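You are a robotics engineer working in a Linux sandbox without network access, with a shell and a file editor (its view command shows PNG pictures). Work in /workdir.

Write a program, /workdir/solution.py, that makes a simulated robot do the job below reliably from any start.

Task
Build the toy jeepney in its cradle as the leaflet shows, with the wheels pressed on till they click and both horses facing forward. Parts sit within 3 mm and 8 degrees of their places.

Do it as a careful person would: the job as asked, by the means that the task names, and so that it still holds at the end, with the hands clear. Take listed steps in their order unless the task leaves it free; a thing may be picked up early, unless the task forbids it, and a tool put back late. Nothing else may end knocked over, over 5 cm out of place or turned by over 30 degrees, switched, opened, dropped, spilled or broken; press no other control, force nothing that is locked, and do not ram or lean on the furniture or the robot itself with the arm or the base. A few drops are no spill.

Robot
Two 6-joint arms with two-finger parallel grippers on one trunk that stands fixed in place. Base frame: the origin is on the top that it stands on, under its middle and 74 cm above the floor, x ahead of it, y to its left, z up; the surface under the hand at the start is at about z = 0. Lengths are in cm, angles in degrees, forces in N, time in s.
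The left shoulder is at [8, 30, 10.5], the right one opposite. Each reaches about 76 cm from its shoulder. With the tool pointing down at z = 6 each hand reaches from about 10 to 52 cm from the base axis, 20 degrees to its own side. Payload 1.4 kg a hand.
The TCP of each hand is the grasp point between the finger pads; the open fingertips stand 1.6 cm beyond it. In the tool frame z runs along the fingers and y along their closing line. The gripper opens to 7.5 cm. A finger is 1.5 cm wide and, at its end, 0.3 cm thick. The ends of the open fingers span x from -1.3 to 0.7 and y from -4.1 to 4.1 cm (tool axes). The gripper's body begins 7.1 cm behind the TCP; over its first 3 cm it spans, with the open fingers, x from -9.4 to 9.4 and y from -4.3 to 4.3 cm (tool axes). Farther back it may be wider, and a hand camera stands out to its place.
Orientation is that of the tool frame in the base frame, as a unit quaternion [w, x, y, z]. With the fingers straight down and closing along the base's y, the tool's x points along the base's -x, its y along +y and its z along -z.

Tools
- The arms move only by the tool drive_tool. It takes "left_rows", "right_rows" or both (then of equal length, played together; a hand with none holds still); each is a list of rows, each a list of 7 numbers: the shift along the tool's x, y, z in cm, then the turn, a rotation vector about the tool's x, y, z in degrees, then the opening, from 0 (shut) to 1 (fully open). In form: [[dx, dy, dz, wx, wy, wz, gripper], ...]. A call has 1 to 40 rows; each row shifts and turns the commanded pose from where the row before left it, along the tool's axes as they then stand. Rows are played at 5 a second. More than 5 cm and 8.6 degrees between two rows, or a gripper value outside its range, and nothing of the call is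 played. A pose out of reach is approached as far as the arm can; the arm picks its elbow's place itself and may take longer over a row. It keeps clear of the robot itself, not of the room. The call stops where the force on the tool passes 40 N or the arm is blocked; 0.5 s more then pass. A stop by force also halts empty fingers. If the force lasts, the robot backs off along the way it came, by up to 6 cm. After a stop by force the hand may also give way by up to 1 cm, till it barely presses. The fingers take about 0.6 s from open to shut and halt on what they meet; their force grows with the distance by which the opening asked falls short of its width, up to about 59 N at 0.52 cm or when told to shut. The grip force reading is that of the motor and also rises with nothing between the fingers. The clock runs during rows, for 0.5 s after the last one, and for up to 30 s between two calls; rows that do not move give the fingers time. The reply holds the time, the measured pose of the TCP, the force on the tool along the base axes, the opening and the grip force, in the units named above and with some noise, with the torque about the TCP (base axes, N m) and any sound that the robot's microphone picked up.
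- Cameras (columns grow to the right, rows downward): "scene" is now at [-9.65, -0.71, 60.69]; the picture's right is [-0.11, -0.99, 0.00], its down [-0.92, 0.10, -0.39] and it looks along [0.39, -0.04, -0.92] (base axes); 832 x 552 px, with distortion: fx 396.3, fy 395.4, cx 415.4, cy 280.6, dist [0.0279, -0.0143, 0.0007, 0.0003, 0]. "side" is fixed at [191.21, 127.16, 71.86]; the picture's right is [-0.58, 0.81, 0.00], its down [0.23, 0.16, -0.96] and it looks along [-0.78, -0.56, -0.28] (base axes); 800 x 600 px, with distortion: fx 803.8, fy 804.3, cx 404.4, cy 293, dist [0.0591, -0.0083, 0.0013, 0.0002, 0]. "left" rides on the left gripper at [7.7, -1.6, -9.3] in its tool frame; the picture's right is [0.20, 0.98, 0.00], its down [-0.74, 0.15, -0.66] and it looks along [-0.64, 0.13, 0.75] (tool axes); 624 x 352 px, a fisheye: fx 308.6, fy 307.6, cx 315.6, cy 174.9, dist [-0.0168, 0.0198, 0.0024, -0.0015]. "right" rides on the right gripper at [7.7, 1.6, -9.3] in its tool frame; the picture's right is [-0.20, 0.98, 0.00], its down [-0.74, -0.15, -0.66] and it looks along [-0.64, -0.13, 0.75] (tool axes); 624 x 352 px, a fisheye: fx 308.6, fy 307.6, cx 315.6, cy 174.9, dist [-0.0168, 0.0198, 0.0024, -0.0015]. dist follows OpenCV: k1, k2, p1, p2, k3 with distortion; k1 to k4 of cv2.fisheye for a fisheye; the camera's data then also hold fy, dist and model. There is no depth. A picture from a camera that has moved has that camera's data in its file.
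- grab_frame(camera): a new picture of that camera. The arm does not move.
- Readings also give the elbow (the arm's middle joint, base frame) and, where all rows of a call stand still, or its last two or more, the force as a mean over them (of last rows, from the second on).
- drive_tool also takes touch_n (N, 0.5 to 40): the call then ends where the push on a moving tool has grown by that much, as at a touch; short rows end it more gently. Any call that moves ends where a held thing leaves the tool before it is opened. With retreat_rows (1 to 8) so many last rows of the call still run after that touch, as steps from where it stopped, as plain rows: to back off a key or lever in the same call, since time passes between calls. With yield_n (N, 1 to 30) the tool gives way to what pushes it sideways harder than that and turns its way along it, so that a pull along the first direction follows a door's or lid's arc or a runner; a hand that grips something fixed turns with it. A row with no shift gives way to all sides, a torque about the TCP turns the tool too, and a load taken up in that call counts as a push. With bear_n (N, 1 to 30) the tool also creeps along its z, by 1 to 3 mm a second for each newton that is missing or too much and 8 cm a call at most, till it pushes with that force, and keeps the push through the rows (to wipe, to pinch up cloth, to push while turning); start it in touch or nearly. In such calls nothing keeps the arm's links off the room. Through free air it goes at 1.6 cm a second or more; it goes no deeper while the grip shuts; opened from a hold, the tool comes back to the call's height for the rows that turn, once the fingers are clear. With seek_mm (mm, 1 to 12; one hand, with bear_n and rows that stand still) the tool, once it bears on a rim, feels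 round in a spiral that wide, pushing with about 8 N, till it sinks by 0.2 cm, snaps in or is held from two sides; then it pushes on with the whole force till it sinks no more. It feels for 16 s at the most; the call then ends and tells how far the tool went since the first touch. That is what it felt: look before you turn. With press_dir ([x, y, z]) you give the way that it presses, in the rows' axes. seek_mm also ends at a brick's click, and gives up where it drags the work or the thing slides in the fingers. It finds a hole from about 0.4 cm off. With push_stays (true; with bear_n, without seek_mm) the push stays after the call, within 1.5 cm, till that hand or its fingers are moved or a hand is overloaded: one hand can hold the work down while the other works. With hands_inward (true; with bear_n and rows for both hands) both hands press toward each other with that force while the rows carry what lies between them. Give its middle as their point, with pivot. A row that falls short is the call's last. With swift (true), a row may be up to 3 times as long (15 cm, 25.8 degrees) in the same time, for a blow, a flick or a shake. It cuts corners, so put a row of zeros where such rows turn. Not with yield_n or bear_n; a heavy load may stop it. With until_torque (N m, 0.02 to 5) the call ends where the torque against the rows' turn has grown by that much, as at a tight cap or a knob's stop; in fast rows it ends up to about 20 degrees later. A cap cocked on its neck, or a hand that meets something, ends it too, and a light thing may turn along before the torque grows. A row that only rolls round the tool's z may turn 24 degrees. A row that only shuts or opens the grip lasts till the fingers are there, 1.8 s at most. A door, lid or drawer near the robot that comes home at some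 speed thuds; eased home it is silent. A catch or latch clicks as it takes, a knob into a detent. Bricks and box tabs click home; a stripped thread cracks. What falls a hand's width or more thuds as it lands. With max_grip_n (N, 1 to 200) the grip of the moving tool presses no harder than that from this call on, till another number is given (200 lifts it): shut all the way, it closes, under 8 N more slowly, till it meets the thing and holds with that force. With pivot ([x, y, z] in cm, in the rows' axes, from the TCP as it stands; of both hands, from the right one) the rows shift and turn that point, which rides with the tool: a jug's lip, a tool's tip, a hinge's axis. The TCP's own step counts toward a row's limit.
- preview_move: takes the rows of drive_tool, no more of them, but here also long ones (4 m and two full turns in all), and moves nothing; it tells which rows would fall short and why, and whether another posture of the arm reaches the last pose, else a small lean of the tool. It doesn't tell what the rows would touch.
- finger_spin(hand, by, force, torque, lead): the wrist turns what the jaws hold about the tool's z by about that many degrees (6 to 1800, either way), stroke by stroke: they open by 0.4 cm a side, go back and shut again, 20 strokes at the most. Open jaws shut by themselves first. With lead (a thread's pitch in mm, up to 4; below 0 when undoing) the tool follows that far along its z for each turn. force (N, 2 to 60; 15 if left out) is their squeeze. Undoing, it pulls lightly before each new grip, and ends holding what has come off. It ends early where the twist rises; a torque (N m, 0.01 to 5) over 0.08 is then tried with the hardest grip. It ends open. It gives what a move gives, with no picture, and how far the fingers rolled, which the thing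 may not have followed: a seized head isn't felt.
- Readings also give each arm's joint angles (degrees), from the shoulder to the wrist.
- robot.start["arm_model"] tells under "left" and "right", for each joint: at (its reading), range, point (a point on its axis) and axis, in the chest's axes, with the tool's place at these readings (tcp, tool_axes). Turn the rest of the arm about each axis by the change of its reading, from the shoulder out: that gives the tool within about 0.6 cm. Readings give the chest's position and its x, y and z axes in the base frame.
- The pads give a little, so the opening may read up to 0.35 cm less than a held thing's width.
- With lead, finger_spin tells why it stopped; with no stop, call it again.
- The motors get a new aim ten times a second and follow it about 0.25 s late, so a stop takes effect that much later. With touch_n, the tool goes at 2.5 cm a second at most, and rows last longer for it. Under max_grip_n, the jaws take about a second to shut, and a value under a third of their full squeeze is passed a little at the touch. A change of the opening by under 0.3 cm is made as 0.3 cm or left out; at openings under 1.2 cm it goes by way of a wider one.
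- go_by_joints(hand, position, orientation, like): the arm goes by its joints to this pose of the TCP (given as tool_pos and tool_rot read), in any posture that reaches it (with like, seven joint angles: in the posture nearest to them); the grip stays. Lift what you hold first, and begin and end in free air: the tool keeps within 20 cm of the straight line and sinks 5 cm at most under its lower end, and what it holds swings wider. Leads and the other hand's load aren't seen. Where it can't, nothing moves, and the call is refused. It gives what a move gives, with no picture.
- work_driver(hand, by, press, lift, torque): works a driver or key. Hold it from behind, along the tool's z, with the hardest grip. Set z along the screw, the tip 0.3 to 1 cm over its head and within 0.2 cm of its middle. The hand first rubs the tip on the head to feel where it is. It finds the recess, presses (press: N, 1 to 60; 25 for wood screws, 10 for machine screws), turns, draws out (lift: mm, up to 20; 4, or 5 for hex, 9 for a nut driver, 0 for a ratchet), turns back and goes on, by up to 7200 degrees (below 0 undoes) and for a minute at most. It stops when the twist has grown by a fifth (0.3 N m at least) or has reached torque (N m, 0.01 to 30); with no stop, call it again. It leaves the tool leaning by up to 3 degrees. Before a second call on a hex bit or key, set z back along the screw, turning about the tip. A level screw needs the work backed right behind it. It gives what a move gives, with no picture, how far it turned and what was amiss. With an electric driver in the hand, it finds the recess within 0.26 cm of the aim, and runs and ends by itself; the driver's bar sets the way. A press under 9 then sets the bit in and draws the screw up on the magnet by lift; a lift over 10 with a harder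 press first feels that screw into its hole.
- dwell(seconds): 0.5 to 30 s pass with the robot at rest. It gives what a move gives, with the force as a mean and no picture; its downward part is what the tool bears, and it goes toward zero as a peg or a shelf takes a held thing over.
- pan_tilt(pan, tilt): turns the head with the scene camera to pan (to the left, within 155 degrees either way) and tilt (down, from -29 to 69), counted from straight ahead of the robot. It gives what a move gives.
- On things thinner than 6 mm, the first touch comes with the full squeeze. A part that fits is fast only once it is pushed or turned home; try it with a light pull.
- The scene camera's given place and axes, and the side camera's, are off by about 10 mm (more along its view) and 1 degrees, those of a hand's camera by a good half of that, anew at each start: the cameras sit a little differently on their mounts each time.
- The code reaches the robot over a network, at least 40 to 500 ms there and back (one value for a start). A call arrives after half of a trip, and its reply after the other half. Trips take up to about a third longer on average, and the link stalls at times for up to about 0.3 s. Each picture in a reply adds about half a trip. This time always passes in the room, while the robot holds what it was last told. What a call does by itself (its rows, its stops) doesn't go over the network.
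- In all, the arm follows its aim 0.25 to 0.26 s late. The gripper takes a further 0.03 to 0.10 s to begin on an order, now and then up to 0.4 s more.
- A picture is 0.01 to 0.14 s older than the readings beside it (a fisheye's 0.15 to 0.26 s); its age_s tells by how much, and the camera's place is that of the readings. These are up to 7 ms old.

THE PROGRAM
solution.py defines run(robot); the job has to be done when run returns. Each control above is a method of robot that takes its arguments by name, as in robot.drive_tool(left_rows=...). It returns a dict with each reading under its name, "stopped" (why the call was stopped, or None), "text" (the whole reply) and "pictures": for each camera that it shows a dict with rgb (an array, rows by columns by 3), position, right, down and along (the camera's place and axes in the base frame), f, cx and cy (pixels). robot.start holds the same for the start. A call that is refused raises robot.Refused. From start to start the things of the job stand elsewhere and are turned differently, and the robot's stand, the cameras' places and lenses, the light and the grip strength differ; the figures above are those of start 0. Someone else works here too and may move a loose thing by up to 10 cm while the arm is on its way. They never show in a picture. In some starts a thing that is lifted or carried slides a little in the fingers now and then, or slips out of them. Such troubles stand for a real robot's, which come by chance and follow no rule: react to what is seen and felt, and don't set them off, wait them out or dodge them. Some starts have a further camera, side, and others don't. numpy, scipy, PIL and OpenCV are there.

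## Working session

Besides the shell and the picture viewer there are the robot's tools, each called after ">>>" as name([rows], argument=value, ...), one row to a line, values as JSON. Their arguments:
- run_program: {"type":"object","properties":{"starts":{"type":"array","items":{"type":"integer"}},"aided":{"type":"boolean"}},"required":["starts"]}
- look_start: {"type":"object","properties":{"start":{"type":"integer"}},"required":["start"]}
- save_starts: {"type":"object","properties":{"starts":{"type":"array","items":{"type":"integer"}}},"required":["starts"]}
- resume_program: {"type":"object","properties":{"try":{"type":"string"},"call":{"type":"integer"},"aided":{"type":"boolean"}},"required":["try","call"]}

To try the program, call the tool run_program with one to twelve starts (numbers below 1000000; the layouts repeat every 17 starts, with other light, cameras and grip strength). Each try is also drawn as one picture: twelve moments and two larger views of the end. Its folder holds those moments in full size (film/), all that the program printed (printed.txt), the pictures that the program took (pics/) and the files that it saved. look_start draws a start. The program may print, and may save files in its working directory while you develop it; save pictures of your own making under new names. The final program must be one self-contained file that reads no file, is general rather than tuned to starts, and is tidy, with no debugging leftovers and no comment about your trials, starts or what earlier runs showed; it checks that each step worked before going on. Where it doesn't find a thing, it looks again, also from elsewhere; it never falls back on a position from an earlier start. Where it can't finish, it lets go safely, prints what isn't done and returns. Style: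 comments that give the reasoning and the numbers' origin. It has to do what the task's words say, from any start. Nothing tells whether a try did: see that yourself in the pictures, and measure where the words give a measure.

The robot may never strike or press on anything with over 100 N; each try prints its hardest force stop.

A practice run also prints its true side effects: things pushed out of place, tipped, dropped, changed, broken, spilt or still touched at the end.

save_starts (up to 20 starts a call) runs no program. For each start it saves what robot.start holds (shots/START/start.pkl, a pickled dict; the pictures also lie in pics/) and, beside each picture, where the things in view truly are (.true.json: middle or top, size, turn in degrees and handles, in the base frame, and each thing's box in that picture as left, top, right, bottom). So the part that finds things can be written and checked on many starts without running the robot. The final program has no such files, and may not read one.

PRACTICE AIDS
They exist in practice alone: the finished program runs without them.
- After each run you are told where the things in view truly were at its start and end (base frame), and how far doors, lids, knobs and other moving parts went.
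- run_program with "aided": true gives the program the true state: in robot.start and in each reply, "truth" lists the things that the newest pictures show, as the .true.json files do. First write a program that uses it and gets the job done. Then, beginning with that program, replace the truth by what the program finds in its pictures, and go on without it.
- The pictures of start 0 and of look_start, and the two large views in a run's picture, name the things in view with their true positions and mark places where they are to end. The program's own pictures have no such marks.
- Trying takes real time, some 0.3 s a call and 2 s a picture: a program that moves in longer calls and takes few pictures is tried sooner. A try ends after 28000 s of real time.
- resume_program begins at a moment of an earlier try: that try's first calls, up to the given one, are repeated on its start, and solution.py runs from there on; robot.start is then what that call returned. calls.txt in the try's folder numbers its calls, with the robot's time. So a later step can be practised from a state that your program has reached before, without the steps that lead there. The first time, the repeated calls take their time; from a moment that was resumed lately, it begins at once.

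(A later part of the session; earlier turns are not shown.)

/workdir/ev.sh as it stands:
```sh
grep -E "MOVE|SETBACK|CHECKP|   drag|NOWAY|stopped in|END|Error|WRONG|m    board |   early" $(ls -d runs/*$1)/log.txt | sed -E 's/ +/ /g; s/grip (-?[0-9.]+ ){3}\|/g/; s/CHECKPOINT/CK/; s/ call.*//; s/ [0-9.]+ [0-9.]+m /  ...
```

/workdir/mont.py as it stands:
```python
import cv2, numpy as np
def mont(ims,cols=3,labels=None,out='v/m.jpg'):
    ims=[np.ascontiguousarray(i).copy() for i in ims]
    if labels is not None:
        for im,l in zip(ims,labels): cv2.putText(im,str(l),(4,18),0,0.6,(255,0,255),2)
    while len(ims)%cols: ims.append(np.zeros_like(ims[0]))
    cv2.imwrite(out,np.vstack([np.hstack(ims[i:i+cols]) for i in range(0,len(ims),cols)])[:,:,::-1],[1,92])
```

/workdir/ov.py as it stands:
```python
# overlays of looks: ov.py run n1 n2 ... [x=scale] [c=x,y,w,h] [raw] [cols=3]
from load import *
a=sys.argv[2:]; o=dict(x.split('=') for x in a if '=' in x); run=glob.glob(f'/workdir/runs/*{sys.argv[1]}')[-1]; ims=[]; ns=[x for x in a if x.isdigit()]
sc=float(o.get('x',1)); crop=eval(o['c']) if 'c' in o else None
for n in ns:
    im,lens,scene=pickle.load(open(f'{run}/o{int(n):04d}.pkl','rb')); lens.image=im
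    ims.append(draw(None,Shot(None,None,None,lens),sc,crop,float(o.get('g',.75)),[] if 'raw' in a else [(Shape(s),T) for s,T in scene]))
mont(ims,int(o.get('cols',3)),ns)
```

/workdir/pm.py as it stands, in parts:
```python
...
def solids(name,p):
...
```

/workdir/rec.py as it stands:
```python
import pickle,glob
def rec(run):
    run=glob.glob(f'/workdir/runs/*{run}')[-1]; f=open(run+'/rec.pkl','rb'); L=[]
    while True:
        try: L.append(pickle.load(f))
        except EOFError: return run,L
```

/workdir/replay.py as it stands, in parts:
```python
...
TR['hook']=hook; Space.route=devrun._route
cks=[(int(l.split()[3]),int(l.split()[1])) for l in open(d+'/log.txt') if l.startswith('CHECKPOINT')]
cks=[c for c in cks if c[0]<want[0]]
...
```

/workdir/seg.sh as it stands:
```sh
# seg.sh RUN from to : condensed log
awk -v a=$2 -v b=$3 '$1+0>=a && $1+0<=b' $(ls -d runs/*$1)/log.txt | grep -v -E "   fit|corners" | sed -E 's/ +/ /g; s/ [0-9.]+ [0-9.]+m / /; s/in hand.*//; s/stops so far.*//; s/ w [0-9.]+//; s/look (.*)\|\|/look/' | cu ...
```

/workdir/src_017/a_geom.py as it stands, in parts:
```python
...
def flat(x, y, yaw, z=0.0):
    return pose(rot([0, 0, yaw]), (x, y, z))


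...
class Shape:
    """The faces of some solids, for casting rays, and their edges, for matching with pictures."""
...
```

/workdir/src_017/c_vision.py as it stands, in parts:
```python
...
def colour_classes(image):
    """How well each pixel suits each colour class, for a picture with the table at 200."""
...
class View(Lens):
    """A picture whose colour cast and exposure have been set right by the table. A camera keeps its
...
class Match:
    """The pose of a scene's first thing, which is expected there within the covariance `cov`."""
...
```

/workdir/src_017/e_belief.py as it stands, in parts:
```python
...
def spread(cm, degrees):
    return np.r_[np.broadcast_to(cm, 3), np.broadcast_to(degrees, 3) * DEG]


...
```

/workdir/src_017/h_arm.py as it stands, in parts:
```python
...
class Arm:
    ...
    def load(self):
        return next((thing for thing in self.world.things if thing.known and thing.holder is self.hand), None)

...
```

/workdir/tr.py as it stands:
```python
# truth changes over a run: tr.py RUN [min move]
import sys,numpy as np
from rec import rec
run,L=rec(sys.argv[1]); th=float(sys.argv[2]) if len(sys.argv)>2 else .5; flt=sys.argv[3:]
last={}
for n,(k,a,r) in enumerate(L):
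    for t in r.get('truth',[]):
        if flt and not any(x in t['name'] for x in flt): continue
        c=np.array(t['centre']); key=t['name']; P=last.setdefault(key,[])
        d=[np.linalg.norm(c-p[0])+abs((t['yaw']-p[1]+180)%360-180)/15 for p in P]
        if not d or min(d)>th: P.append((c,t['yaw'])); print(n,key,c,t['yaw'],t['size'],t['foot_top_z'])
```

View /workdir/v/m.jpg

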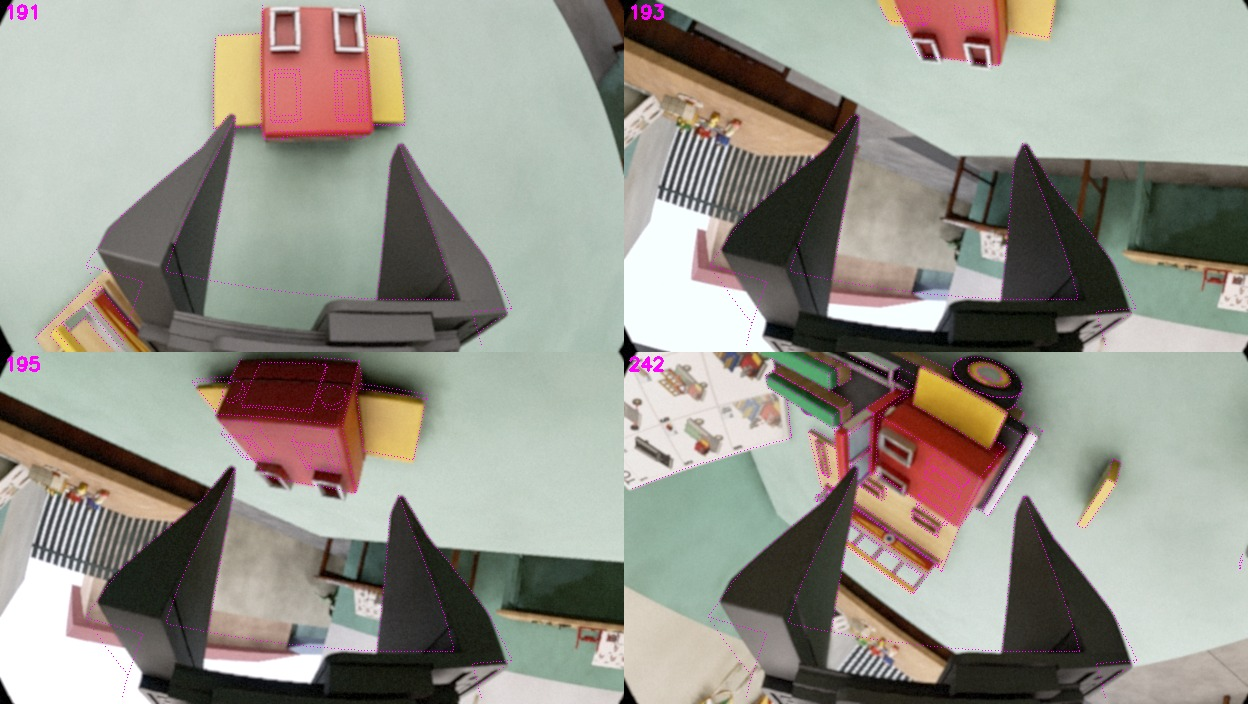

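```bash
cd /workdir; cat > looks.py <<'E'
from load import *
def view_of(path):
    im,lens,scene=pickle.load(open(path,'rb')); v=View.__new__(View); v.__dict__.update(lens.__dict__); v.image=im.astype(np.float32); v.classes={0:colour_classes(v.image)}
    return v,scene
def kind_of(solids):
    for k,s in SHAPES.items():
        if len(s.solids)==len(solids) and np.allclose(s.solids[0][0].shape,solids[0][0].shape) and np.allclose(s.solids[0][0],solids[0][0],atol=.02): return k
def scene_of(scene): return [(SHAPES[kind_of(s)] if kind_of(s) else Shape(s),T) for s,T in scene],[kind_of(s) for s,T in scene]
E
cat > t100.py <<'E'
# half-turn discrimination in the looks before a grip
from looks import *
import re
for d in sorted(glob.glob('runs/018_*'))+sorted(glob.glob('runs/014_*')):
    part=None; out=[]
    for l in open(d+'/log.txt'):
        w=l.split()
        if 'MOVE' in w: part=w[w.index('MOVE')+1]
        if 'gripped' in w: part=None
        if len(w)>3 and w[3]=='look' and part in('bonnet','roof') and os.path.exists(f'{d}/o{int(w[0]):04d}.pkl'):
            v,sc=view_of(f'{d}/o{int(w[0]):04d}.pkl'); sc,kinds=scene_of(sc)
            if part not in kinds: continue
            i=kinds.index(part); sh,T=sc[i]; oth=sc[:i]+sc[i+1:]; cov=np.diag(spread((.25,.1,.1),(.5,.5,1))**2)
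            ms=[Match(v,[(sh,T@X)]+oth,cov) for X in (np.eye(4),flat(0,0,np.pi))]
            out.append(f"{part[0]}{w[0]} {ms[0].score:.2f}/{ms[1].score:.2f}({ms[0].amount-ms[1].amount:.0f})")
    print(d[5:],' '.join(out),flush=True)
E
export OMP_NUM_THREADS=1 OPENBLAS_NUM_THREADS=1; time python t100.py
```

```text
018_start124 b292 0.69/0.51(170) b294 0.68/0.44(279) b311 0.64/0.45(175) b313 0.51/0.38(174) b315 0.48/0.37(159) r474 0.63/0.27(376) r476 0.64/0.26(416)
018_start127 b217 0.72/0.53(241) b219 0.70/0.50(256) r306 0.55/0.27(271) r308 0.55/0.27(302)
018_start128 b202 0.54/0.39(106) b204 0.23/0.20(13) b209 0.59/0.37(126) b211 0.78/0.48(131) b213 0.48/0.38(137) b215 0.37/0.29(117) b222 0.63/0.41(106) b224 0.75/0.58(133) b226 0.43/0.31(89) b229 0.35/0.27(45) r336 0.61/0.36(234) r338 0.75/0.33(531) r340 0.79/0.33(618) r358 0.61/0.28(342) r360 0.61/0.21(448) r385 0.48/0.22(273) r387 0.54/0.23(344) r404 0.53/0.18(445) r406 0.54/0.17(450) r412 0.52/0.24(284) r414 0.64/0.45(330)
018_start134 b191 0.47/0.60(-123) b193 0.35/0.61(-86) b195 0.21/0.37(-136) b197 0.22/0.40(-146) r320 0.68/0.38(343) r322 0.01/0.04(-79) r326 0.71/0.37(561) r328 0.67/0.37(268) r330 0.74/0.36(445) r332 0.75/0.30(565) r350 0.58/0.25(347) r352 0.46/0.23(247)
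018_start135 b240 0.81/0.58(125) b242 0.34/0.31(31) b244 0.27/0.24(22) b249 0.62/0.43(139) b251 0.72/0.58(130) b253 0.34/0.32(25) b255 0.23/0.27(-25) b262 0.43/0.41(53) b269 0.25/0.23(12) b271 0.67/0.40(218) b273 0.75/0.51(233) b275 0.70/0.48(259) b277 0.65/0.46(257) r395 0.78/0.35(370) r397 0.76/0.32(507) r399 0.72/0.29(526) r417 0.72/0.42(247) r419 0.80/0.38(403) r421 0.67/0.38(234) r423 0.72/0.27(470) r425 0.68/0.26(471)
018_start136 b178 0.85/0.59(229) b180 0.78/0.55(236) b182 0.73/0.52(250)
018_start137 b297 0.82/0.67(126) b299 0.68/0.56(176) b301 0.67/0.52(212) b320 0.75/0.51(220) b322 0.70/0.50(233) b324 0.70/0.52(253) r427 0.82/0.33(537) r432 0.88/0.37(585) r434 0.91/0.37(642) r451 0.66/0.39(188) r453 0.63/0.28(348) r456 0.68/0.24(480)
018_start141 b246 0.75/0.48(270) b248 0.73/0.47(305) b265 0.66/0.48(183) b267 0.56/0.47(144) b269 0.50/0.41(134) r365 0.75/0.29(485) r367 0.69/0.22(539)
018_start144 b219 0.63/0.52(160) b222 0.64/0.49(213) r309 0.64/0.29(259) r311 0.57/0.28(278) r314 0.51/0.17(386)
018_start145 b277 0.79/0.59(111) b279 0.46/0.37(109) b281 0.45/0.35(121) r351 0.66/0.30(332) r353 0.76/0.30(541) r355 0.76/0.27(612) r373 0.62/0.42(158) r375 0.76/0.29(481) r377 0.79/0.26(591)
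018_start146 b194 0.68/0.48(246) b196 0.66/0.46(253) r267 0.79/0.36(595) r269 0.79/0.32(675) r286 0.71/0.44(241) r288 0.82/0.37(480) r290 0.87/0.35(600)
018_start152 b200 0.73/0.54(137) b202 0.43/0.32(101) b204 0.35/0.28(73) r325 0.75/0.39(303) r327 0.83/0.40(492) r329 0.83/0.38(535) r347 0.74/0.43(260) r349 0.76/0.31(465) r351 0.75/0.29(518)
014_start68 b332 0.70/0.46(208) b334 0.64/0.45(219) b337 0.71/0.49(262)
014_start70 b260 0.78/0.59(133) b262 0.73/0.52(181) b277 0.75/0.54(190) b279 0.60/0.44(216) b281 0.55/0.39(224) r338 0.57/0.42(127) r340 0.63/0.31(335) r342 0.71/0.32(441) r449 0.59/0.32(275) r452 0.60/0.30(291)
014_start71 b381 0.80/0.59(208) b383 0.78/0.59(256) b385 0.74/0.57(258) r444 0.57/0.35(189) r446 0.65/0.32(419) r448 0.69/0.26(588) r465 0.59/0.42(156) r467 0.67/0.26(440) r469 0.70/0.25(488)
014_start72 b239 0.58/0.44(122) b241 0.48/0.38(114) b243 0.41/0.33(80) r305 0.54/0.35(154) r307 0.54/0.24(325) r310 0.66/0.26(452)
014_start73 b232 0.84/0.61(229) b234 0.80/0.56(282) b250 0.75/0.54(187) b252 0.58/0.44(186) b254 0.52/0.39(180) r312 0.74/0.33(426) r314 0.66/0.28(407)
014_start76 b213 0.73/0.54(237) b215 0.68/0.50(258) r275 0.58/0.29(303) r277 0.59/0.30(332) r339 0.73/0.31(472) r342 0.75/0.29(504) r443 0.74/0.32(438) r446 0.74/0.29(516)
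014_start77 b238 0.78/0.59(125) b240 0.57/0.43(160) b242 0.55/0.42(169) r332 0.77/0.36(374) r334 0.91/0.40(566) r336 0.89/0.36(632) r353 0.74/0.47(223) r355 0.01/0.15(-141) r359 0.55/0.36(173) r361 0.70/0.40(250) r363 0.79/0.34(461) r365 0.77/0.29(575)
014_start78 b209 0.74/0.49(239) b211 0.69/0.45(256) b213 0.65/0.46(238) b252 0.70/0.50(257) b254 0.68/0.47(266) b262 0.68/0.47(265) b267 0.69/0.48(280) b272 0.69/0.48(273) b277 0.67/0.46(271) b282 0.68/0.46(279) b284 0.75/0.54(318) b292 0.81/0.54(312) b294 0.91/0.58(134) b296 0.85/0.66(216) b299 0.86/0.67(257) r361 0.67/0.32(314) r363 0.80/0.33(512) r365 0.87/0.31(644) r382 0.83/0.47(285) r384 0.02/0.02(21) r388 0.67/0.38(359) r390 0.77/0.31(419) r393 0.68/0.26(436)
014_start79 b201 0.81/0.60(163) b204 0.78/0.53(209) b221 0.71/0.55(172) b223 0.54/0.46(121) b225 0.47/0.41(100) r284 0.75/0.43(260) r286 0.80/0.28(545) r288 0.78/0.25(610)
014_start81 b111 0.72/0.43(120) b113 0.41/0.29(69) b115 0.34/0.21(98) b257 0.71/0.47(212) b259 0.67/0.46(249) b261 0.62/0.39(263) r321 0.58/0.28(303) r323 0.62/0.24(447) r349 0.52/0.22(317) r352 0.64/0.27(420)
014_start82 b215 0.74/0.46(159) b217 0.68/0.41(201) b220 0.68/0.42(194) b238 0.74/0.52(213) b240 0.64/0.46(232) b242 0.59/0.41(241) r307 0.78/0.37(451) r309 0.85/0.36(612) r311 0.82/0.30(683)
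014_start84 b285 0.80/0.57(125) b287 0.45/0.39(74) b289 0.43/0.35(94) r351 0.74/0.36(352) r353 0.81/0.37(483) r355 0.79/0.30(581) r372 0.76/0.34(440) r374 0.73/0.31(484) r399 0.65/0.30(365) r401 0.65/0.25(438) r443 0.58/0.24(439) r445 0.60/0.25(446) r458 0.57/0.26(389) r467 0.58/0.26(412) r475 0.58/0.26(412) r484 0.59/0.29(362) r492 0.60/0.28(383) r494 0.60/0.26(419) r502 0.56/0.26(305) r504 0.62/0.32(243) r506 0.67/0.30(398) r508 0.69/0.29(466) r538 0.35/0.29(60) r540 0.43/0.36(67) r579 0.24/0.14(152) r581 0.21/0.12(139) r591 0.40/0.32(73) r599 0.50/0.43(90) r609 0.17/0.17(-9) r619 0.17/0.18(-1) r621 0.77/0.53(468) r624 0.66/0.43(380)
real	0m52.390s
user	0m51.407s
sys	0m0.826s
```

```bash
cd /workdir; for r in 124 135 137 127 141 145 146 152; do echo "== $r"; bash ev.sh 018_start$r; done; python ov.py 018_start135 242 244 253 255 262 269 cols=2 x=1
```

```text
== 124
[0] 69 wheel L 0.9 >chassis;[1] 90 wheel L 2.0 >chassis;[2] 148 wheel L 1.1 >chassis;[3] 167 wheel L 0.9 >chassis;[4] 189 bench L 0.6 >chassis;[5] 211 drag 7.20 70.38 44.45 2.40 -8.59 2.68 0.00 0.58 -2.74 2.42 1.96 0.75 -0.19; 222 bench L 5.4 sk 16 0 -3 >chassis;[6] 245 windscreen L 0.8 >chassis; 251 board 1.06 ;[7] 263 drag 6.29 75.58 55.53 4.90 -5.65 -7.00 0.00 -0.44 1.67 4.91 -0.37 -2.30 1.36; 276 drag 8.15 74.14 50.37 4.80 -8.58 -2.72 0.00 -2.97 -1.85 4.80 -0.78 -2.35 1.36; 290 bonnet L 8.5 >table; 309 bonnet L 0.5 >chassis;[8] 398 early sign 0.80 0.80; 398 early horse 0.04 0.04; 398 early horse 1.07 4.95; 398 horse L 9.3 >R board; 419 panel L 0.5 >chassis;[9] 439 panel L 0.5 >chassis;[10] 472 roof L 1.2 >chassis;NOWAY L [-14.04 -9.05 108.61 45.52 1.01 -59.11] [ -85.09 38.35 63.12 83.21 19.19 -104.01] ;[11] 492 sign L 1.4 >roof;[12] 518 horse L 0.3 >bonnet;[13] 542 horse L 0.3 >bonnet;[14]END real 3813.3841190338135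 cpu 141.463345835;
== 135
[0] 18 wheel L 0.6 >chassis;[1] 41 wheel L 4.6 >chassis;[2] 91 wheel L 0.5 >chassis;[3] 110 wheel L 1.1 >chassis;[4] 131 bench L 5.3 sk -16 0 3 >chassis;[5] 151 drag 5.50 79.14 28.00 2.60 -6.38 6.35 0.00 -0.90 -2.16 2.61 -1.25 1.70 -0.85; 163 bench L 11.4 sk 8 -0 6 >table; 189 bench L 1.2 >chassis;[6] 212 windscreen L 2.3 >chassis; 219 board 3.47 1.59 -25.00 10.00 1.76 25.00 10.00 1.86 0.00 10.00;[7] 238 bonnet L 8.1 >chassis; 244 ! the bonnet is not where it was; 249 bonnet L 11.2 >table; 260 ! the arm was stopped; 260 bonnet L 7.4 sk 0 130 0 >table; 271 bonnet L 0.9 >chassis;[8] 298 early sign 1.59 4.22; 298 sign L 7.8 sk 3 -0 4 >table; 320 early horse 0.04 0.04; 320 early horse 1.75 2.90; 320 horse L 10.7 >table; 340 panel L 0.5 >chassis;[9] 360 panel L 0.5 >chassis;[10] 392 roof R 5.5 >table; 414 roof L 0.5 >chassis; 419 ! the roof has been moved; 419 roof L 2.3 >chassis;[11] 440 sign L 1.8 >roof;[12] 465 horse L 0.3 >bonnet;[13] 490 horse L 0.2 >bonnet;[14]END real 3209.5376930236816 cpu 131.071986174;
== 137
[0] 21 wheel L 9.0 >table; 38 wheel L 0.5 >chassis;[1] 60 wheel L 0.9 >chassis;[2] 82 wheel L 0.5 >chassis;[3] 102 sign L 5.0 >table; 122 wheel L 0.9 >chassis;[4] 143 bench L 0.3 >chassis; 154 l rows 20 lag 0.00 0.00 0.00 | 0.0 0.0 0.0 F -0 3 -0 w 0.0 stopped in row 6 (left han; 154 ! a part slipped out of the fingers; 156 bench L 21.0 >table; 175 bench R 7.8 >table; 196 bench L 0.3 >chassis;[5] 218 bench L 0.7 >chassis;[6] 238 windscreen L 0.2 >chassis; 244 board 0.04 ; 273 ! the windscreen does not sit right; 273 windscreen L 0.7 >chassis;[7] 295 bonnet L 8.2 >table; 318 bonnet L 1.0 >chassis;[8] 341 early sign 0.00 0.00; 341 early horse 0.04 0.04; 341 early horse 0.04 0.04; 341 panel L 0.1 >chassis;[9] 365 panel L 0.1 >chassis; 397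 ! the panel does not sit right; 397 panel L 0.6 >chassis;[10] 425 roof L 4.6 sk 0 -0 20 >chassis; 429 ! something is in the way; 429 roof R 5.9 >table; 448 roof L 0.8 >chassis;[11] 476 sign L 1.5 >roof;[12] 497 horse L 0.5 >bonnet;[13] 516 horse L 0.4 >bonnet;[14]END real 3568.8482003211975 cpu 186.270858514;
== 127
[0] 18 wheel L 1.5 >chassis;[1] 40 wheel L 9.0 >left board; 58 wheel L 2.3 >chassis;[2] 80 wheel L 0.5 >chassis;[3] 101 wheel L 1.2 >chassis;[4] 120 bench L 9.4 >table; 141 bench L 1.2 >chassis;[5] 161 bench L 7.7 sk -2 0 -4 >chassis;[6] 182 windscreen L 4.8 sk -15 0 -5 >chassis; 186 ! the windscreen can't be taken as planned; 186 windscreen L 9.3 >chassis; 195 board 5.26 3.65 -25.00 0.00 3.87 -50.00 -10.00 3.89 0.00 0.00;[7] 215 bonnet L 4.7 sk -5 0 -9 >chassis;[8] 235 early sign 0.00 0.00; 235 early horse 0.04 0.04; 235 early horse 3.87 5.07; 235 horse L 12.8 >table; 241 early horse 5.05 6.32; 241 horse L 14.0 sk 6 0 -5 >table; 256 panel L 0.5 >chassis;[9] 276 panel L 0.6 >chassis;[10] 304 roof L 2.7 >chassis;[11] 331 sign L 1.9 >roof;[12] 350 horse L 1.8 >bonnet;[13] 372 horse L 0.2 >bonnet;[14]END real 2572.3019399642944 cpu 136.373188082;
== 141
[0] 60 wheel L 1.0 >chassis;[1] 80 wheel L 2.1 >chassis;[2] 99 wheel L 1.1 >chassis;[3] 120 wheel L 0.9 >chassis;[4] 140 drag 8.06 68.42 44.15 2.94 -8.99 0.38 0.00 0.36 -0.74 2.95 0.08 2.68 -1.22; 153 bench L 4.7 sk 9 0 2 >chassis;[5] 175 bench L 0.8 >chassis;[6] 197 windscreen L 0.8 >chassis; 206 board 1.07 ;[7] 218 drag 6.29 75.60 55.36 4.88 -5.67 -6.99 0.00 -0.45 1.65 4.91 -0.36 -2.31 1.36; 231 drag 8.21 74.79 50.57 4.63 -8.58 -2.72 0.00 -3.32 -2.34 4.64 -0.78 -2.35 1.36; 244 bonnet L 8.5 >table; 263 bonnet L 0.5 >chassis;[8] 291 early sign 0.80 0.80; 291 early horse 0.04 0.04; 291 early horse 1.08 4.79; 291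 horse L 9.3 >R board; 313 panel L 0.5 >chassis;[9] 335 panel L 0.5 >chassis;[10] 363 roof L 1.2 >chassis;NOWAY L [ -8.36 19.78 76.15 68.93 -0.5 -92.05] [ -84.92 38.13 63.36 83.16 19.23 -104.23] c;[11] 384 sign L 1.4 >roof;[12] 403 horse L 0.4 >bonnet;[13] 424 horse L 0.4 >bonnet;[14]END real 2892.2110908031464 cpu 121.062221573;
== 145
[0] 20 wheel L 0.6 >chassis;[1] 39 bench L 5.4 >table; 60 wheel L 3.1 >chassis; 68 ! the wheel sits in the fingers otherwise than planned; 68 wheel L 10.5 sk -122 121 12 >left board; 77 wheel L 7.2 >chassis;[2] 141 wheel L 0.9 >chassis;[3] 159 wheel L 0.9 >chassis;[4] 178 bench L 5.2 sk -8 0 3 >chassis; 186 ! the bench sits in the fingers otherwise than planned; 186 bench L 6.1 sk -177 -1 34 >table; 197 bench L 0.6 >chassis;[5] 223 bench L 0.8 >chassis;[6] 242 windscreen L 2.1 >chassis; 248 board 1.35 ;[7] 260 drag 7.41 74.93 40.96 4.82 -8.94 1.06 0.00 -0.31 1.15 4.81 -0.75 2.08 -0.82; 275 bonnet L 5.7 >chassis;[8] 297 early sign 0.00 0.00; 297 early horse 0.04 0.04; 297 early horse 1.35 1.35; 297 panel L 0.5 >chassis;[9] 318 panel L 1.7 >chassis;[10] 348 roof R 5.5 >table; 370 roof L 0.5 >chassis;[11] 395 sign L 1.4 >roof;[12] 420 horse L 0.3 >bonnet;[13] 439 horse L 5.4 sk 7 0 -4 >bonnet;[14]END real 3176.684454679489 cpu 192.398998679;
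== 146
[0] 27 wheel L 0.5 >chassis;[1] 46 wheel L 0.9 >chassis;[2] 67 wheel L 0.5 >chassis;[3] 88 sign L 5.0 >table; 108 wheel L 0.9 >chassis;[4] 128 ! there is no way >bring the bench to its place; 130 bench L 1.2 >chassis;[5] 151 bench L 4.5 sk 8 0 -3 >chassis;[6] 171 windscreen L 0.6 >chassis; 178 board 0.34 ;[7] 192 bonnet L 3.5 >chassis;[8] 211 early sign 0.00 0.00; 211 early horse 0.20 0.20; 211 early horse 0.35 0.35; 211 panel L 0.1 >chassis;[9] 233 panel L 0.1 >chassis;[10] 265 roof L 5.2 >table; 284 roof L 0.3 >chassis;[11] 313 sign L 1.8 >roof;[12] 333 horse L 0.6 >bonnet; 355 ! the horse does not sit right; 355 horse L 6.7 >bonnet;[13] 376 horse L 0.7 >bonnet;[14]END real 2822.049863576889 cpu 116.940833139;
== 152
[0] 21 wheel L 0.6 >chassis;[1] 41 wheel L 4.6 >chassis;[2] 61 wheel L 0.5 >chassis;[3] 81 wheel L 1.1 >chassis;[4] 101 bench L 5.3 sk -16 0 3 >chassis;[5] 117 drag 5.53 79.25 28.19 2.60 -6.40 6.33 0.00 -0.70 -2.17 2.60 -1.25 1.70 -0.84; 128 bench L 11.4 sk 8 0 6 >table; 156 bench L 1.2 >chassis;[6] 178 windscreen L 2.3 >chassis; 185 board 3.63 1.60 -25.00 10.00 1.61 0.00 10.00 1.74 25.00 10.00;[7] 198 bonnet L 8.1 >chassis;[8] 228 early sign 1.61 4.33; 228 sign L 7.7 sk 3 -0 4 >table; 249 early horse 0.04 0.04; 249 early horse 1.60 2.67; 249 horse L 10.6 >table; 270 panel L 0.5 >chassis;[9] 289 panel L 0.5 >chassis;[10] 322 roof R 5.5 >table; 344 roof L 0.5 >chassis;[11] 370 sign L 1.8 >roof;[12] 392 horse L 0.3 >bonnet;[13] 414 horse L 0.2 >bonnet;[14]END real 3099.6381525993347 cpu 125.357979957;
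```

View /workdir/v/m.jpg

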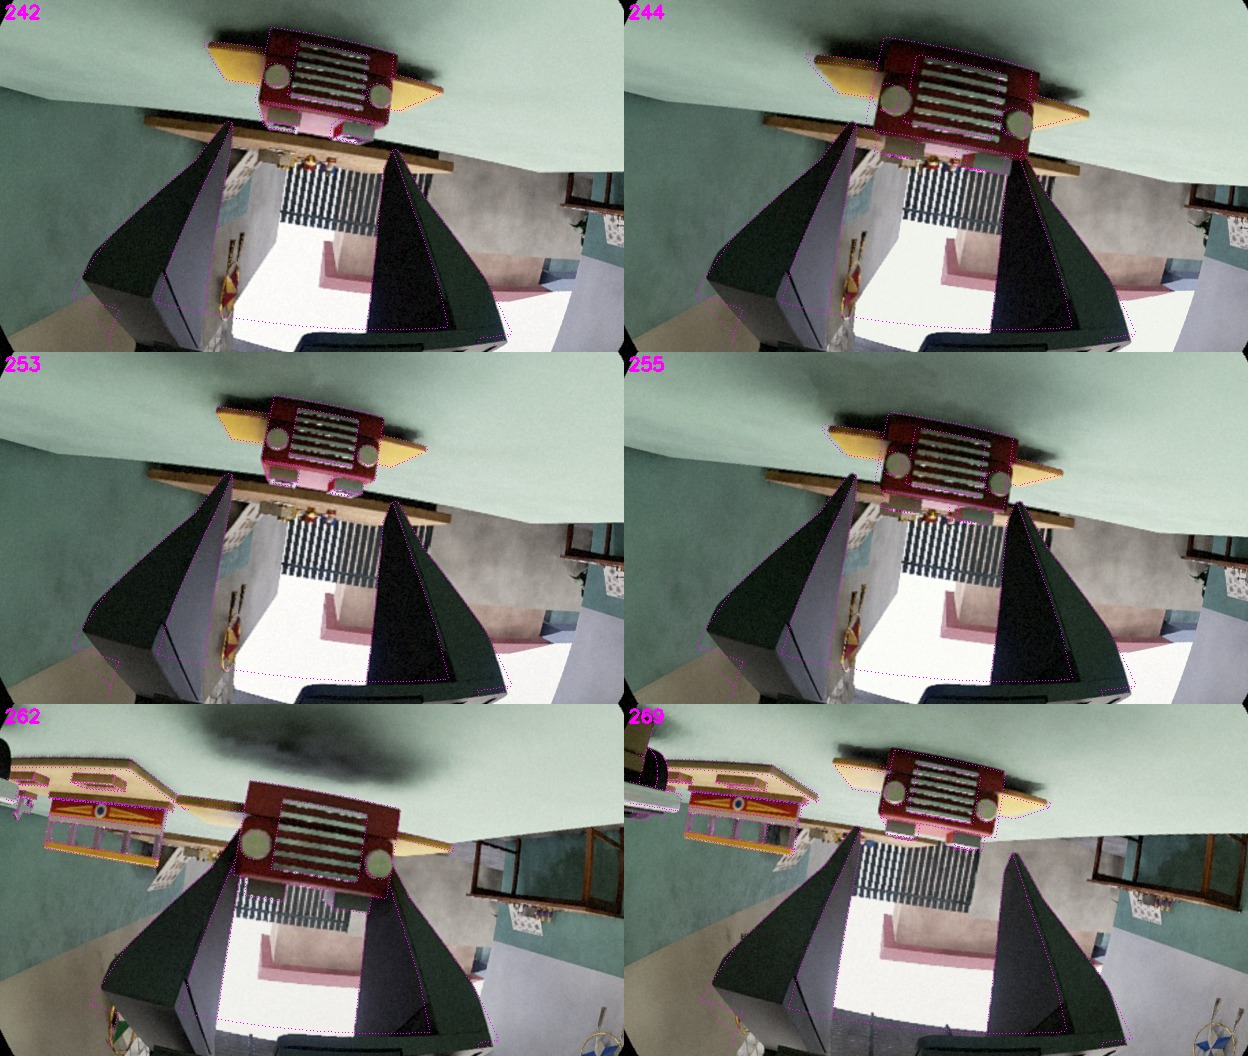

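```bash
cd /workdir; bash seg.sh 018_start144 236 250 200 | grep -v -E "CHECKP|NOWAY|exits"; echo; bash seg.sh 018_start144 374 388 200| grep -v -E "CHECKP|NOWAY|exits"; python tr.py 018_start144 0.4 horse | cut -c1-100
```

```text
 236 look true -8.7 -0.1 6.8 yaw 0 err -0.15 -0.00 -0.07
 236 LEFT bonnet 0.02 -0.07 -0.05 | 0.1 -0.3 -0.1
 236 early sign 0.00 0.00
 236 early horse 0.04 0.04
 236 early horse 4.23 6.21
 236 MOVE horse left cost 13.2 grip -0.71 0.00 2.58 | 0.0 140.0 0.0 skew 6 0 -5 to table
 237 l rows 17 lag -0.10 -0.31 0.14 | -0.1 -0.3 -0.4 F -8 4 -2 
 238 look true 10.0 21.6 2.6 yaw 91 err 0.07 -0.02 -0.09
 239 l rows 4 lag 0.14 -0.42 0.22 | 0.2 0.3 -0.1 F -7 1 -2 
 240 look true 10.0 21.6 2.6 yaw 91 err 0.07 -0.00 -0.08
 241 l rows 5 lag 0.13 -0.32 0.15 | 0.2 0.4 0.2 F -9 2 -1 
 242 l rows 2 lag 0.29 -0.17 0.10 | -0.2 0.9 0.0 F -8 2 -0 
 242 gripped 0.51 of 0.58 off -0.17 -0.22 0.12 | 0.4 -0.6 -0.1
 243 l rows 4 lag 0.18 -0.34 0.08 | -0.0 0.7 -0.1 F -10 2 -3 
 244 look true 10.0 21.7 4.1 yaw 91 err 0.00 0.07 0.02
 245 l rows 20 lag -0.44 0.12 0.08 | 0.4 -0.4 0.3 F 0 -2 2 
 246 look true -18.5 -28.8 4.3 yaw -27 err -0.12 0.14 0.04
 247 l rows 4 lag 0.00 0.00 0.00 | 0.0 0.0 0.0 F -2 1 2 
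 248 l rows 3 lag 0.13 0.11 0.32 | 0.5 0.1 0.0 F -1 -0 2 
 248 seated -0.10 -0.09 1.85 | 0.4 -0.1 0.3 
 249 l rows 8 lag 0.12 0.10 0.13 | -0.7 0.5 -0.6 F 2 -0 -2 
 250 look true -13.8 -31.2 1.1 yaw 153 err -4.88 2.17 2.09
 250 LEFT horse -0.21 -0.28 1.47 | 4.4 -3.0 1.7
 250 MOVE panel left cost 0.5 grip -0.40 0.00 5.81 | 0.0 160.0 0.0 skew 0 0 0 to chassis

 374 look true -10.7 -1.7 10.0 yaw -1 err 0.09 0.08 -0.04
 374 LEFT horse 0.10 0.00 0.14 | 0.2 -0.6 -0.2
 374 MOVE horse left cost 0.3 grip -0.30 0.00 2.82 | 0.0 170.0 0.0 skew 0 0 0 to bonnet
 375 l rows 10 lag 0.01 0.27 0.27 | -0.4 -0.1 -0.3 F 1 -2 2 
 376 look true -13.8 -31.2 1.1 yaw 153 err -5.07 2.04 2.07
 377 l rows 4 lag -0.04 0.29 0.40 | -0.3 0.2 -0.1 F -2 -2 2 
 378 look true -13.8 -31.2 1.1 yaw 153 err -5.08 2.05 2.07
 379 l rows 4 lag 0.08 0.27 0.52 | -0.3 0.1 -0.2 F -1 0 2 
 380 look true -13.8 -31.2 1.1 yaw 153 err -5.08 2.06 2.06
 381 l rows 5 lag 0.00 0.11 0.53 | -0.2 0.1 -0.2 F -1 0 2 
 382 l rows 2 lag -0.01 0.13 0.43 | -0.1 0.0 -0.2 F 0 2 0 
 382 gripped 0.0 of 0.58 off 0.09 0.12 0.09 | -0.2 0.1 -0.1
 383 l rows 8 lag 0.16 0.19 0.24 | -0.5 0.4 -0.4 F 1 0 -3 
 384 look true -13.8 -31.2 1.1 yaw 153 err -5.09 2.06 2.06
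 384 SETBACK the fingers did not close on the horse
 385 l rows 11 lag -0.05 0.07 0.23 | -0.2 0.3 -0.6 F -1 1 -1 
 386 look hand 0.80/0.3/904, chassis! 0.06/0.6/37 
 387 l rows 15 lag -0.36 0.04 0.47 | 0.1 -0.3 -0.1 F -4 4 -1 
 388 look true -13.8 -31.2 1.1 yaw 153 err 32.30 8.46 -0.75
0 toy horse [68.3 19.9  2.6] 46.0 [3.0, 0.8, 3.6] [0.8, 4.4]
0 toy horse [30.4 -9.   2.6] -146.0 [3.0, 0.8, 3.6] [0.8, 4.4]
202 toy horse [65.9 21.5  2.6] 46.0 [3.0, 0.8, 3.6] [0.8, 4.4]
243 toy horse [65.6 21.7  4.1] 46.0 [3.0, 0.8, 3.6] [2.3, 6.0]
245 toy horse [9.7 6.1 4.4] -71.0 [3.0, 0.8, 3.6] [2.5, 6.2]
247 toy horse [9.8 5.8 3.6] -72.0 [3.0, 0.8, 3.6] [1.8, 5.5]
249 toy horse [11.4  1.1  1.1] 108.0 [3.0, 0.8, 3.6] [-1.2, 3.4]
362 toy horse [30.5 -9.2  3.9] -145.0 [3.0, 0.8, 3.6] [2.1, 5.7]
364 toy horse [34.3 19.9 13.1] -45.0 [3.0, 0.8, 3.6] [11.3, 15.0]
366 toy horse [34.5 19.8 11.1] -45.0 [3.0, 0.8, 3.6] [9.2, 12.9]
370 toy horse [34.3 19.8 10.3] -45.0 [3.0, 0.8, 3.6] [8.5, 12.2]
```

```bash
cd /workdir; cat src/h_arm.py src/m_seat.py
```

```text
# ----------------------------------------------------------------------------------------------
# Driving an arm.
# ----------------------------------------------------------------------------------------------
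STAND_OFF = 4.5     # cm along the fingers from which a grip is begun, and to which the hand leaves


class Setback(Exception):
    """A step did not work out; the caller looks again and makes a new plan."""


class Impasse(Setback):
    """There is no plan to be made."""


class Misfit(Setback):
    """A part does not go into its seat."""


class Defeat(Exception):
    """A step has been tried often enough; the work ends."""


def between_poses(A, B, cm, degrees):
    """Poses from A (left out) to B in a straight line, in steps no greater than these."""
    step = untwist(inv(A) @ B)
    count = int(max(np.linalg.norm(step[:3]) / cm, np.linalg.norm(step[3:]) / (degrees * DEG))) + 1
    return [A @ twist(step * (k + 1) / count) for k in range(count)]


class Arm:
    """Rows move the commanded pose, which is not read back: it is reckoned here."""
    GIVE = np.array([0.2, 0.2, 0.2, 3.0, 3.0, 3.0]) * DEG / 100     # how the joints yield, per N cm

    def __init__(self, robot, world, hand):
        self.robot, self.world, self.hand, self.name = robot, world, hand, hand.name
        self.clicks = 0
        self.read(robot.start)
        self.command, self.in_the_open, self.opening, self.held_width = self.reading, self.reading, OPEN, 0

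    def read(self, reply):
        self.reply, self.reading = reply, quaternion_pose(reply, self.name)
        self.q, self.width = self.hand.links.inverse(self.reading)[0][0], reply[self.name + "_width"]
        self.clicks += "heard: snap" in reply["text"]
        self.to_present()

    def to_present(self):
        self.hand.stand_at(self.q, self.width)

    @property
    def load(self):
        return next((thing for thing in self.world.things if thing.known and thing.holder is self.hand), None)

    @property
    def force(self):
        return np.array(self.reply[self.name + "_ft_force"])

    @property
    def lead(self):
        """The step from the reading to the command; it makes up for the joints' sag and friction."""
        return untwist(inv(self.reading) @ self.command)

    def in_free_air(self):
        """Here the lead is small. If it seems great, a stop has put the reckoning off."""
        if np.linalg.norm(self.lead / spread(1.5, 3)) > 1:
            self.command = self.reading

    def play(self, poses):
        """One row for each pose (of the readings), and a row at rest. True if it was cut short."""
        path = [self.command]
        for T in [*poses, None]:
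            path += between_poses(path[-1], path[-1] if T is None else T, 4.95, 8.5)
        steps = [untwist(inv(A) @ B) for A, B in zip(path, path[1:])]
        rows = [[*map(float, np.r_[step[:3], step[3:] / DEG]), float(self.opening / OPEN)] for step in steps]
        for k in range(0, len(rows), 40):
            try:
                self.read(self.robot.drive_tool(**{self.name + "_rows": rows[k:k + 40]}))
            except self.robot.Refused as refusal:
                raise Setback(f"a move was refused ({refusal})") from refusal
            stopped = self.reply["stopped"] or "out of reach" in self.reply["text"]
            self.command = self.reading if stopped else path[min(k + 40, len(rows))]
            trace("play", self, rows[k:k + 40], {})
            if self.load and self.width < self.held_width / 2:
                self.load.fall()
                raise Setback("a part slipped out of the fingers")
            if stopped:
                return True
        return False

    def open_to(self, width):
        self.opening = min(width, OPEN)
        self.play([self.command])

    def command_for(self, T, lead):
        q, room = self.hand.posture(T)
        if room < -2 * DEG:
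            raise Setback("out of reach")
        return self.hand.links.forward(q)[0][0] @ twist(lead)

    def line_to(self, T, pace, start=None):
        """Commands that lead straight to a true pose at `pace` cm a row, keeping the present lead."""
        return between_poses(self.command if start is None else start, self.command_for(T, self.lead), pace, 4 * pace)

    def glide(self, T, pace=1.0):
        return self.play(self.line_to(T, pace))

    def stood_off(self, T):
        """The pose drawn back along the fingers, as far as the joints allow."""
        poses = [T @ shift(0, 0, -share * STAND_OFF) for share in (1, 0.75, 0.5)]
        return next((X for X in poses if self.hand.posture(X)[1] > 0.5 * DEG), poses[-1])

    def let_go(self, width):
        """Opens and draws back. A row that only opens lasts till the fingers are open."""
        self.opening = min(width, OPEN)
        self.play([self.command, *self.line_to(self.stood_off(self.hand.pose), 0.8)])

    def miss(self, T):
        """How far (cm) the fingers are from a true pose; a turn counts at 5 cm of lever."""
        step = untwist(inv(self.hand.pose) @ T)
        return np.linalg.norm(step[:3]) + 5 * np.linalg.norm(step[3:])

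    def settle(self, T, within=0.08):
        """Friction leaves the arm a few millimetres short; a second or third go makes that up. If it
        stays much shorter, it has met something, and goes back to where its last travel ended."""
        for _ in range(3):
            before = self.miss(T)
            if before > within and (self.glide(T) or self.miss(T) > max(0.8, 0.6 * before)):
                self.play(between_poses(self.command, self.in_the_open, 1, 4))
                raise Setback("something is in the way")

    def leading(self, command, force, step=np.zeros(6)):
        """The command, changed so that the pads push harder by `force` (N, base axes) and the tool
        makes a small `step`. The wrist yields by some 10 degrees under 25 N: it has to lead by that."""
        links, force = self.hand.links, self.reading[:3, :3].T @ force
        by_joint = links.jacobian(self.q)
        lead = np.linalg.solve(by_joint, step) + self.GIVE * (by_joint.T @ np.r_[force, np.cross(PAD, force)])
        return links.forward(links.inverse(command)[0][0] + lead)[0][0]

    def lean(self, newtons, way, unloaded):
        """Pushes with this force along `way`, and brings the tool back to the line and the attitude
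        of the reading `unloaded`. One call gets most of the way there."""
        gone = (apply(self.reading, PAD) - apply(unloaded, PAD)) @ way
        more = (newtons + way @ self.force) * way
        goal = self.leading(self.command, more, untwist(inv(self.reading) @ shift(gone * way) @ unloaded))
        return self.play(between_poses(self.command, goal, 0.7, 2.5))

    def relax(self):
        """Takes the command's lead back, so that the tool no longer pushes."""
        self.play(between_poses(self.command, self.reading, 1.6, 5))

    def travel(self, goal, opening=None):
        """Goes to a posture by a free way, the slower the nearer it passes things. Until its camera
        has seen the work, an arm may be 1.5 cm off; so the way is to be wider than that if it can."""
        space = Space(self.world, self.hand, max(self.width, opening or 0))
        found = space.route(self.q, goal, 2.5) or space.route(self.q, goal, 1.2) or space.route(self.q, goal, 0.4)
        if found is None:
            raise Setback("no free way")
        q, clear = found
        T = self.hand.links.forward(q)[0]
        lengths = np.linalg.norm(np.diff(T[:, :3, 3], axis=0), axis=1)
        angles = Rotation.from_matrix(T[:-1, :3, :3].transpose(0, 2, 1) @ T[1:, :3, :3]).magnitude()
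        swings = np.abs(np.diff(q, axis=0)).max(1)      # a nearly straight elbow turns fast for a short way
        pace = np.clip(0.3 + 0.2 * np.minimum(clear[:-1], clear[1:]), 0.3, 1)
        rows = np.r_[0, np.cumsum(np.max([lengths / 4.6, angles / (7.8 * DEG), swings / (9 * DEG)], axis=0) / pace + 1e-6)]
        count = int(rows[-1]) + 1
        marks = rows[-1] / count * np.r_[1:count, count - 0.35, count]      # it eases out, so as to be still for a picture
        self.opening = self.opening if opening is None else min(opening, OPEN)
        if self.play(self.hand.links.forward(np.stack([np.interp(marks, rows, joint) for joint in q.T], 1))[0]):
            raise Setback("the arm was stopped")
        self.in_free_air()
        self.in_the_open = self.command

    def shoot(self):
        self.in_free_air()
        reply = self.robot.grab_frame(camera=self.name)
        self.clicks += "heard: snap" in reply["text"]
        return Shot(self.hand, self.q, self.width, View(reply["pictures"][self.name], self.hand.tints))


# ----------------------------------------------------------------------------------------------
# Bringing a held part into its seat. The play there is 1.5 mm, and friction leaves the arm about
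# as far from where it is sent. So the part pecks at the seat, and each miss improves the next aim.
# ----------------------------------------------------------------------------------------------
def likeliest_hole(misses, sight, across, play):
    """The offset to try next, given those at which the part has met the rim; `across` projects onto
    the ways in which it can miss. Pictures err by 1 mm, and by 1.5 mm more along the line of sight."""
    errors = np.random.default_rng(0).standard_t(4, (250, 4))
    spots = (0.1 * errors[:, :3] + 0.15 * errors[:, 3:] * sight) @ across
    spots = np.vstack([sign * spots[np.linalg.norm(spots, axis=1) < 0.5] for sign in SIDES])
    chance = np.prod(1 - 0.9 * ramp(cdist(spots, misses @ across), 1.3 * play, 0.7 * play), axis=1)
    return spots[(ramp(cdist(spots, spots), 1.6 * play, 0.4 * play) @ chance).argmax()]


# How high the rim or the pegs stand over a seat, if not the 0.72 cm of most slots.
SEAT_DEPTH = {"roof": 0.55, "sign": 0.6, "bench": 0.82, "bonnet": 0.82}


class Seating:
    def __init__(self, arm, seat):
        self.arm, self.seat, self.part, self.way = arm, seat, arm.load, unit(way_out_of(seat))
        self.on_axle = abs(self.way @ UP) < 0.5
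        self.depth, self.play = (1.05, 0.19) if self.on_axle else (SEAT_DEPTH.get(self.part.kind, 0.72), 0.15)
        self.above = max(self.depth + 0.35, 1.1)
        self.aside, self.misses, self.lead, self.hovers = np.zeros(3), [], None, False
        # The camera sees a panel edge-on and can't tell well where its ends are. So it goes in toe
        # first, slides up to the slot's end and then lowers its heel, as one does by hand.
        on_chassis = seat.holder is not None and seat.holder.kind == "chassis"
        self.toe_first = on_chassis and self.part.kind == "panel"
        self.toe = toe = np.array([7.46 * np.sign(self.part.local[0, 0]) * self.toe_first, 0, 0])
        self.heel_up = shift(toe - 0.5 * unit(toe)) @ pose(rot(3 * DEG * np.cross(UP, unit(toe)))) @ shift(-toe)
        # Such a panel can't miss lengthwise, and nor can the roof.
        lengthwise = seat_pose(seat)[:3, 0] * (on_chassis and self.part.kind in ("panel", "roof"))
        self.across = np.eye(3) - np.outer(self.way, self.way) - np.outer(lengthwise, lengthwise)

    def aim(self, gap, stance=None):
        """The tool's pose with the part `gap` cm short of its seat."""
        stance = self.heel_up if stance is None else stance
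        return shift(gap * self.way + self.aside) @ seat_pose(self.seat) @ stance @ inv(self.part.local)

    def offset(self, q):
        """From the seat to the part, with the arm in this posture."""
        return apply(self.arm.hand.pose_at(q) @ self.part.local, self.toe) - apply(seat_pose(self.seat), self.toe)

    @property
    def short(self):
        return self.offset(self.arm.q) @ self.way

    def lower(self, to, stance=None):
        """Goes down in short steps, so as not to press hard on a rim. Gives how short it ends."""
        arm = self.arm
        for _ in range(6):
            before, step = self.short, min(self.short - to, 0.33)
            if step < 0.12 or self.way @ arm.force > 12:
                break
            arm.glide(self.aim(before - step, stance), 0.2)
            trace("seated", self, arm, self.seat)
            if before - self.short < step / 3:
                break
        return self.short

    def lifted(self):
        """Commands that draw the part straight out and bring it over the present aim."""
        out = shift((self.above - self.short) * self.way) @ self.arm.hand.pose
        return [self.arm.command_for(T, self.lead) for T in (out, self.aim(self.above))]

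    def hover(self):
        """Brings the part to rest over the present aim, and notes the arm's lead in free air."""
        self.arm.settle(self.aim(self.above - 0.05), 0.11)
        self.lead, self.hovers = self.arm.lead, True
        trace("hover", self, self.arm, self.seat)

    def peck(self):
        """One try; True if the part has gone home. Half of the arm's error at the rim is taken to
        come back the next time: the rest is chance."""
        arm, rise, self.hovers = self.arm, [self.arm.command] if self.hovers else self.lifted(), False
        arm.play(rise + between_poses(rise[-1], arm.command_for(self.aim(self.depth - 0.45), self.lead), 0.17, 1))
        trace("peck", self, arm, self.seat)
        met, error, way = arm.q, arm.lead - self.lead, self.way @ arm.reading[:3, :3]
        seems_in = not self.on_axle and self.short < self.depth - 0.1
        if self.press() if self.on_axle else seems_in and self.go_home():
            return True
        self.misses.append(met)
        self.lead += 0.5 * (error - np.r_[way * (error[:3] @ way), 0, 0, 0])
        sight = unit(seat_pose(self.seat)[:3, 3] - arm.hand.camera.pose[:3, 3])
        self.aside = likeliest_hole(np.array([self.offset(q) for q in self.misses]), sight, self.across, self.play)
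        if seems_in:        # where the tool was held up, the robot may have taken back its command
            arm.play(self.lifted())
            self.hover()
        return False

    def go_home(self):
        """Lowers the part to the bottom; False if it is held up, or has slid off the rim."""
        arm = self.arm
        if self.toe_first:
            if self.lower(0.2) > 0.47:
                return False
            slide = arm.line_to(shift(seat_pose(self.seat)[:3, :3] @ unit(self.toe) * 0.8) @ arm.hand.pose, 0.25)
            arm.play(slide + arm.line_to(self.aim(0.25, shift(0.3 * unit(self.toe))), 0.2, slide[-1]))
            trace("seated", self, arm, self.seat)
        # Where the part has met the rim, that tells its height better than the pictures do.
        rim = max((self.offset(q) @ self.way for q in self.misses), default=0)
        if self.lower(-0.05, np.eye(4)) > np.clip(max(rim - 0.45, self.depth - 0.42), 0.22, 0.45):
            return False
        astray = self.part.pose[:3, 3] - seat_pose(self.seat)[:3, 3] - self.aside
        if np.linalg.norm(astray @ self.across) > 0.5:
            return False
        if not self.toe_first:
            self.centre(self.aim(self.short + 0.1))
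            trace("seated", self, arm, self.seat)
        return True

    def centre(self, T):
        """On its way down, friction leads the arm up to 2 mm aside. That is made up before letting go:
        nothing stops the roof lengthwise, and the play of parts that sit on other parts adds up."""
        middle = apply(self.part.local, self.part.shape.centre)
        for _ in range(5 if self.part.kind == "roof" else 2):
            if np.linalg.norm((apply(T, middle) - apply(self.arm.hand.pose, middle))[:2]) > 0.07:
                self.arm.glide(T, 0.2)

    def press(self):
        """Pushes a wheel along its axle, harder and harder, until it is heard to click. Grip and cradle
        give 0.3 mm a newton or more; a wheel that stays shorter than that has missed the axle's tip,
        and a harder push would only tilt the chassis."""
        arm, unloaded, clicks = self.arm, self.arm.reading, self.arm.clicks
        for newtons, within in ((10, 0.25), (16, 0.15), (22, 0), (28, -0.15), (34, 0)):
            stopped = arm.lean(newtons, -self.way, unloaded)
            trace("press", newtons, self.short, untwist(inv(unloaded) @ arm.reading) / spread(1, 1))
            if stopped or arm.clicks > clicks or not -1.2 < self.short < within:
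                break
        arm.relax()
        return arm.clicks > clicks
```

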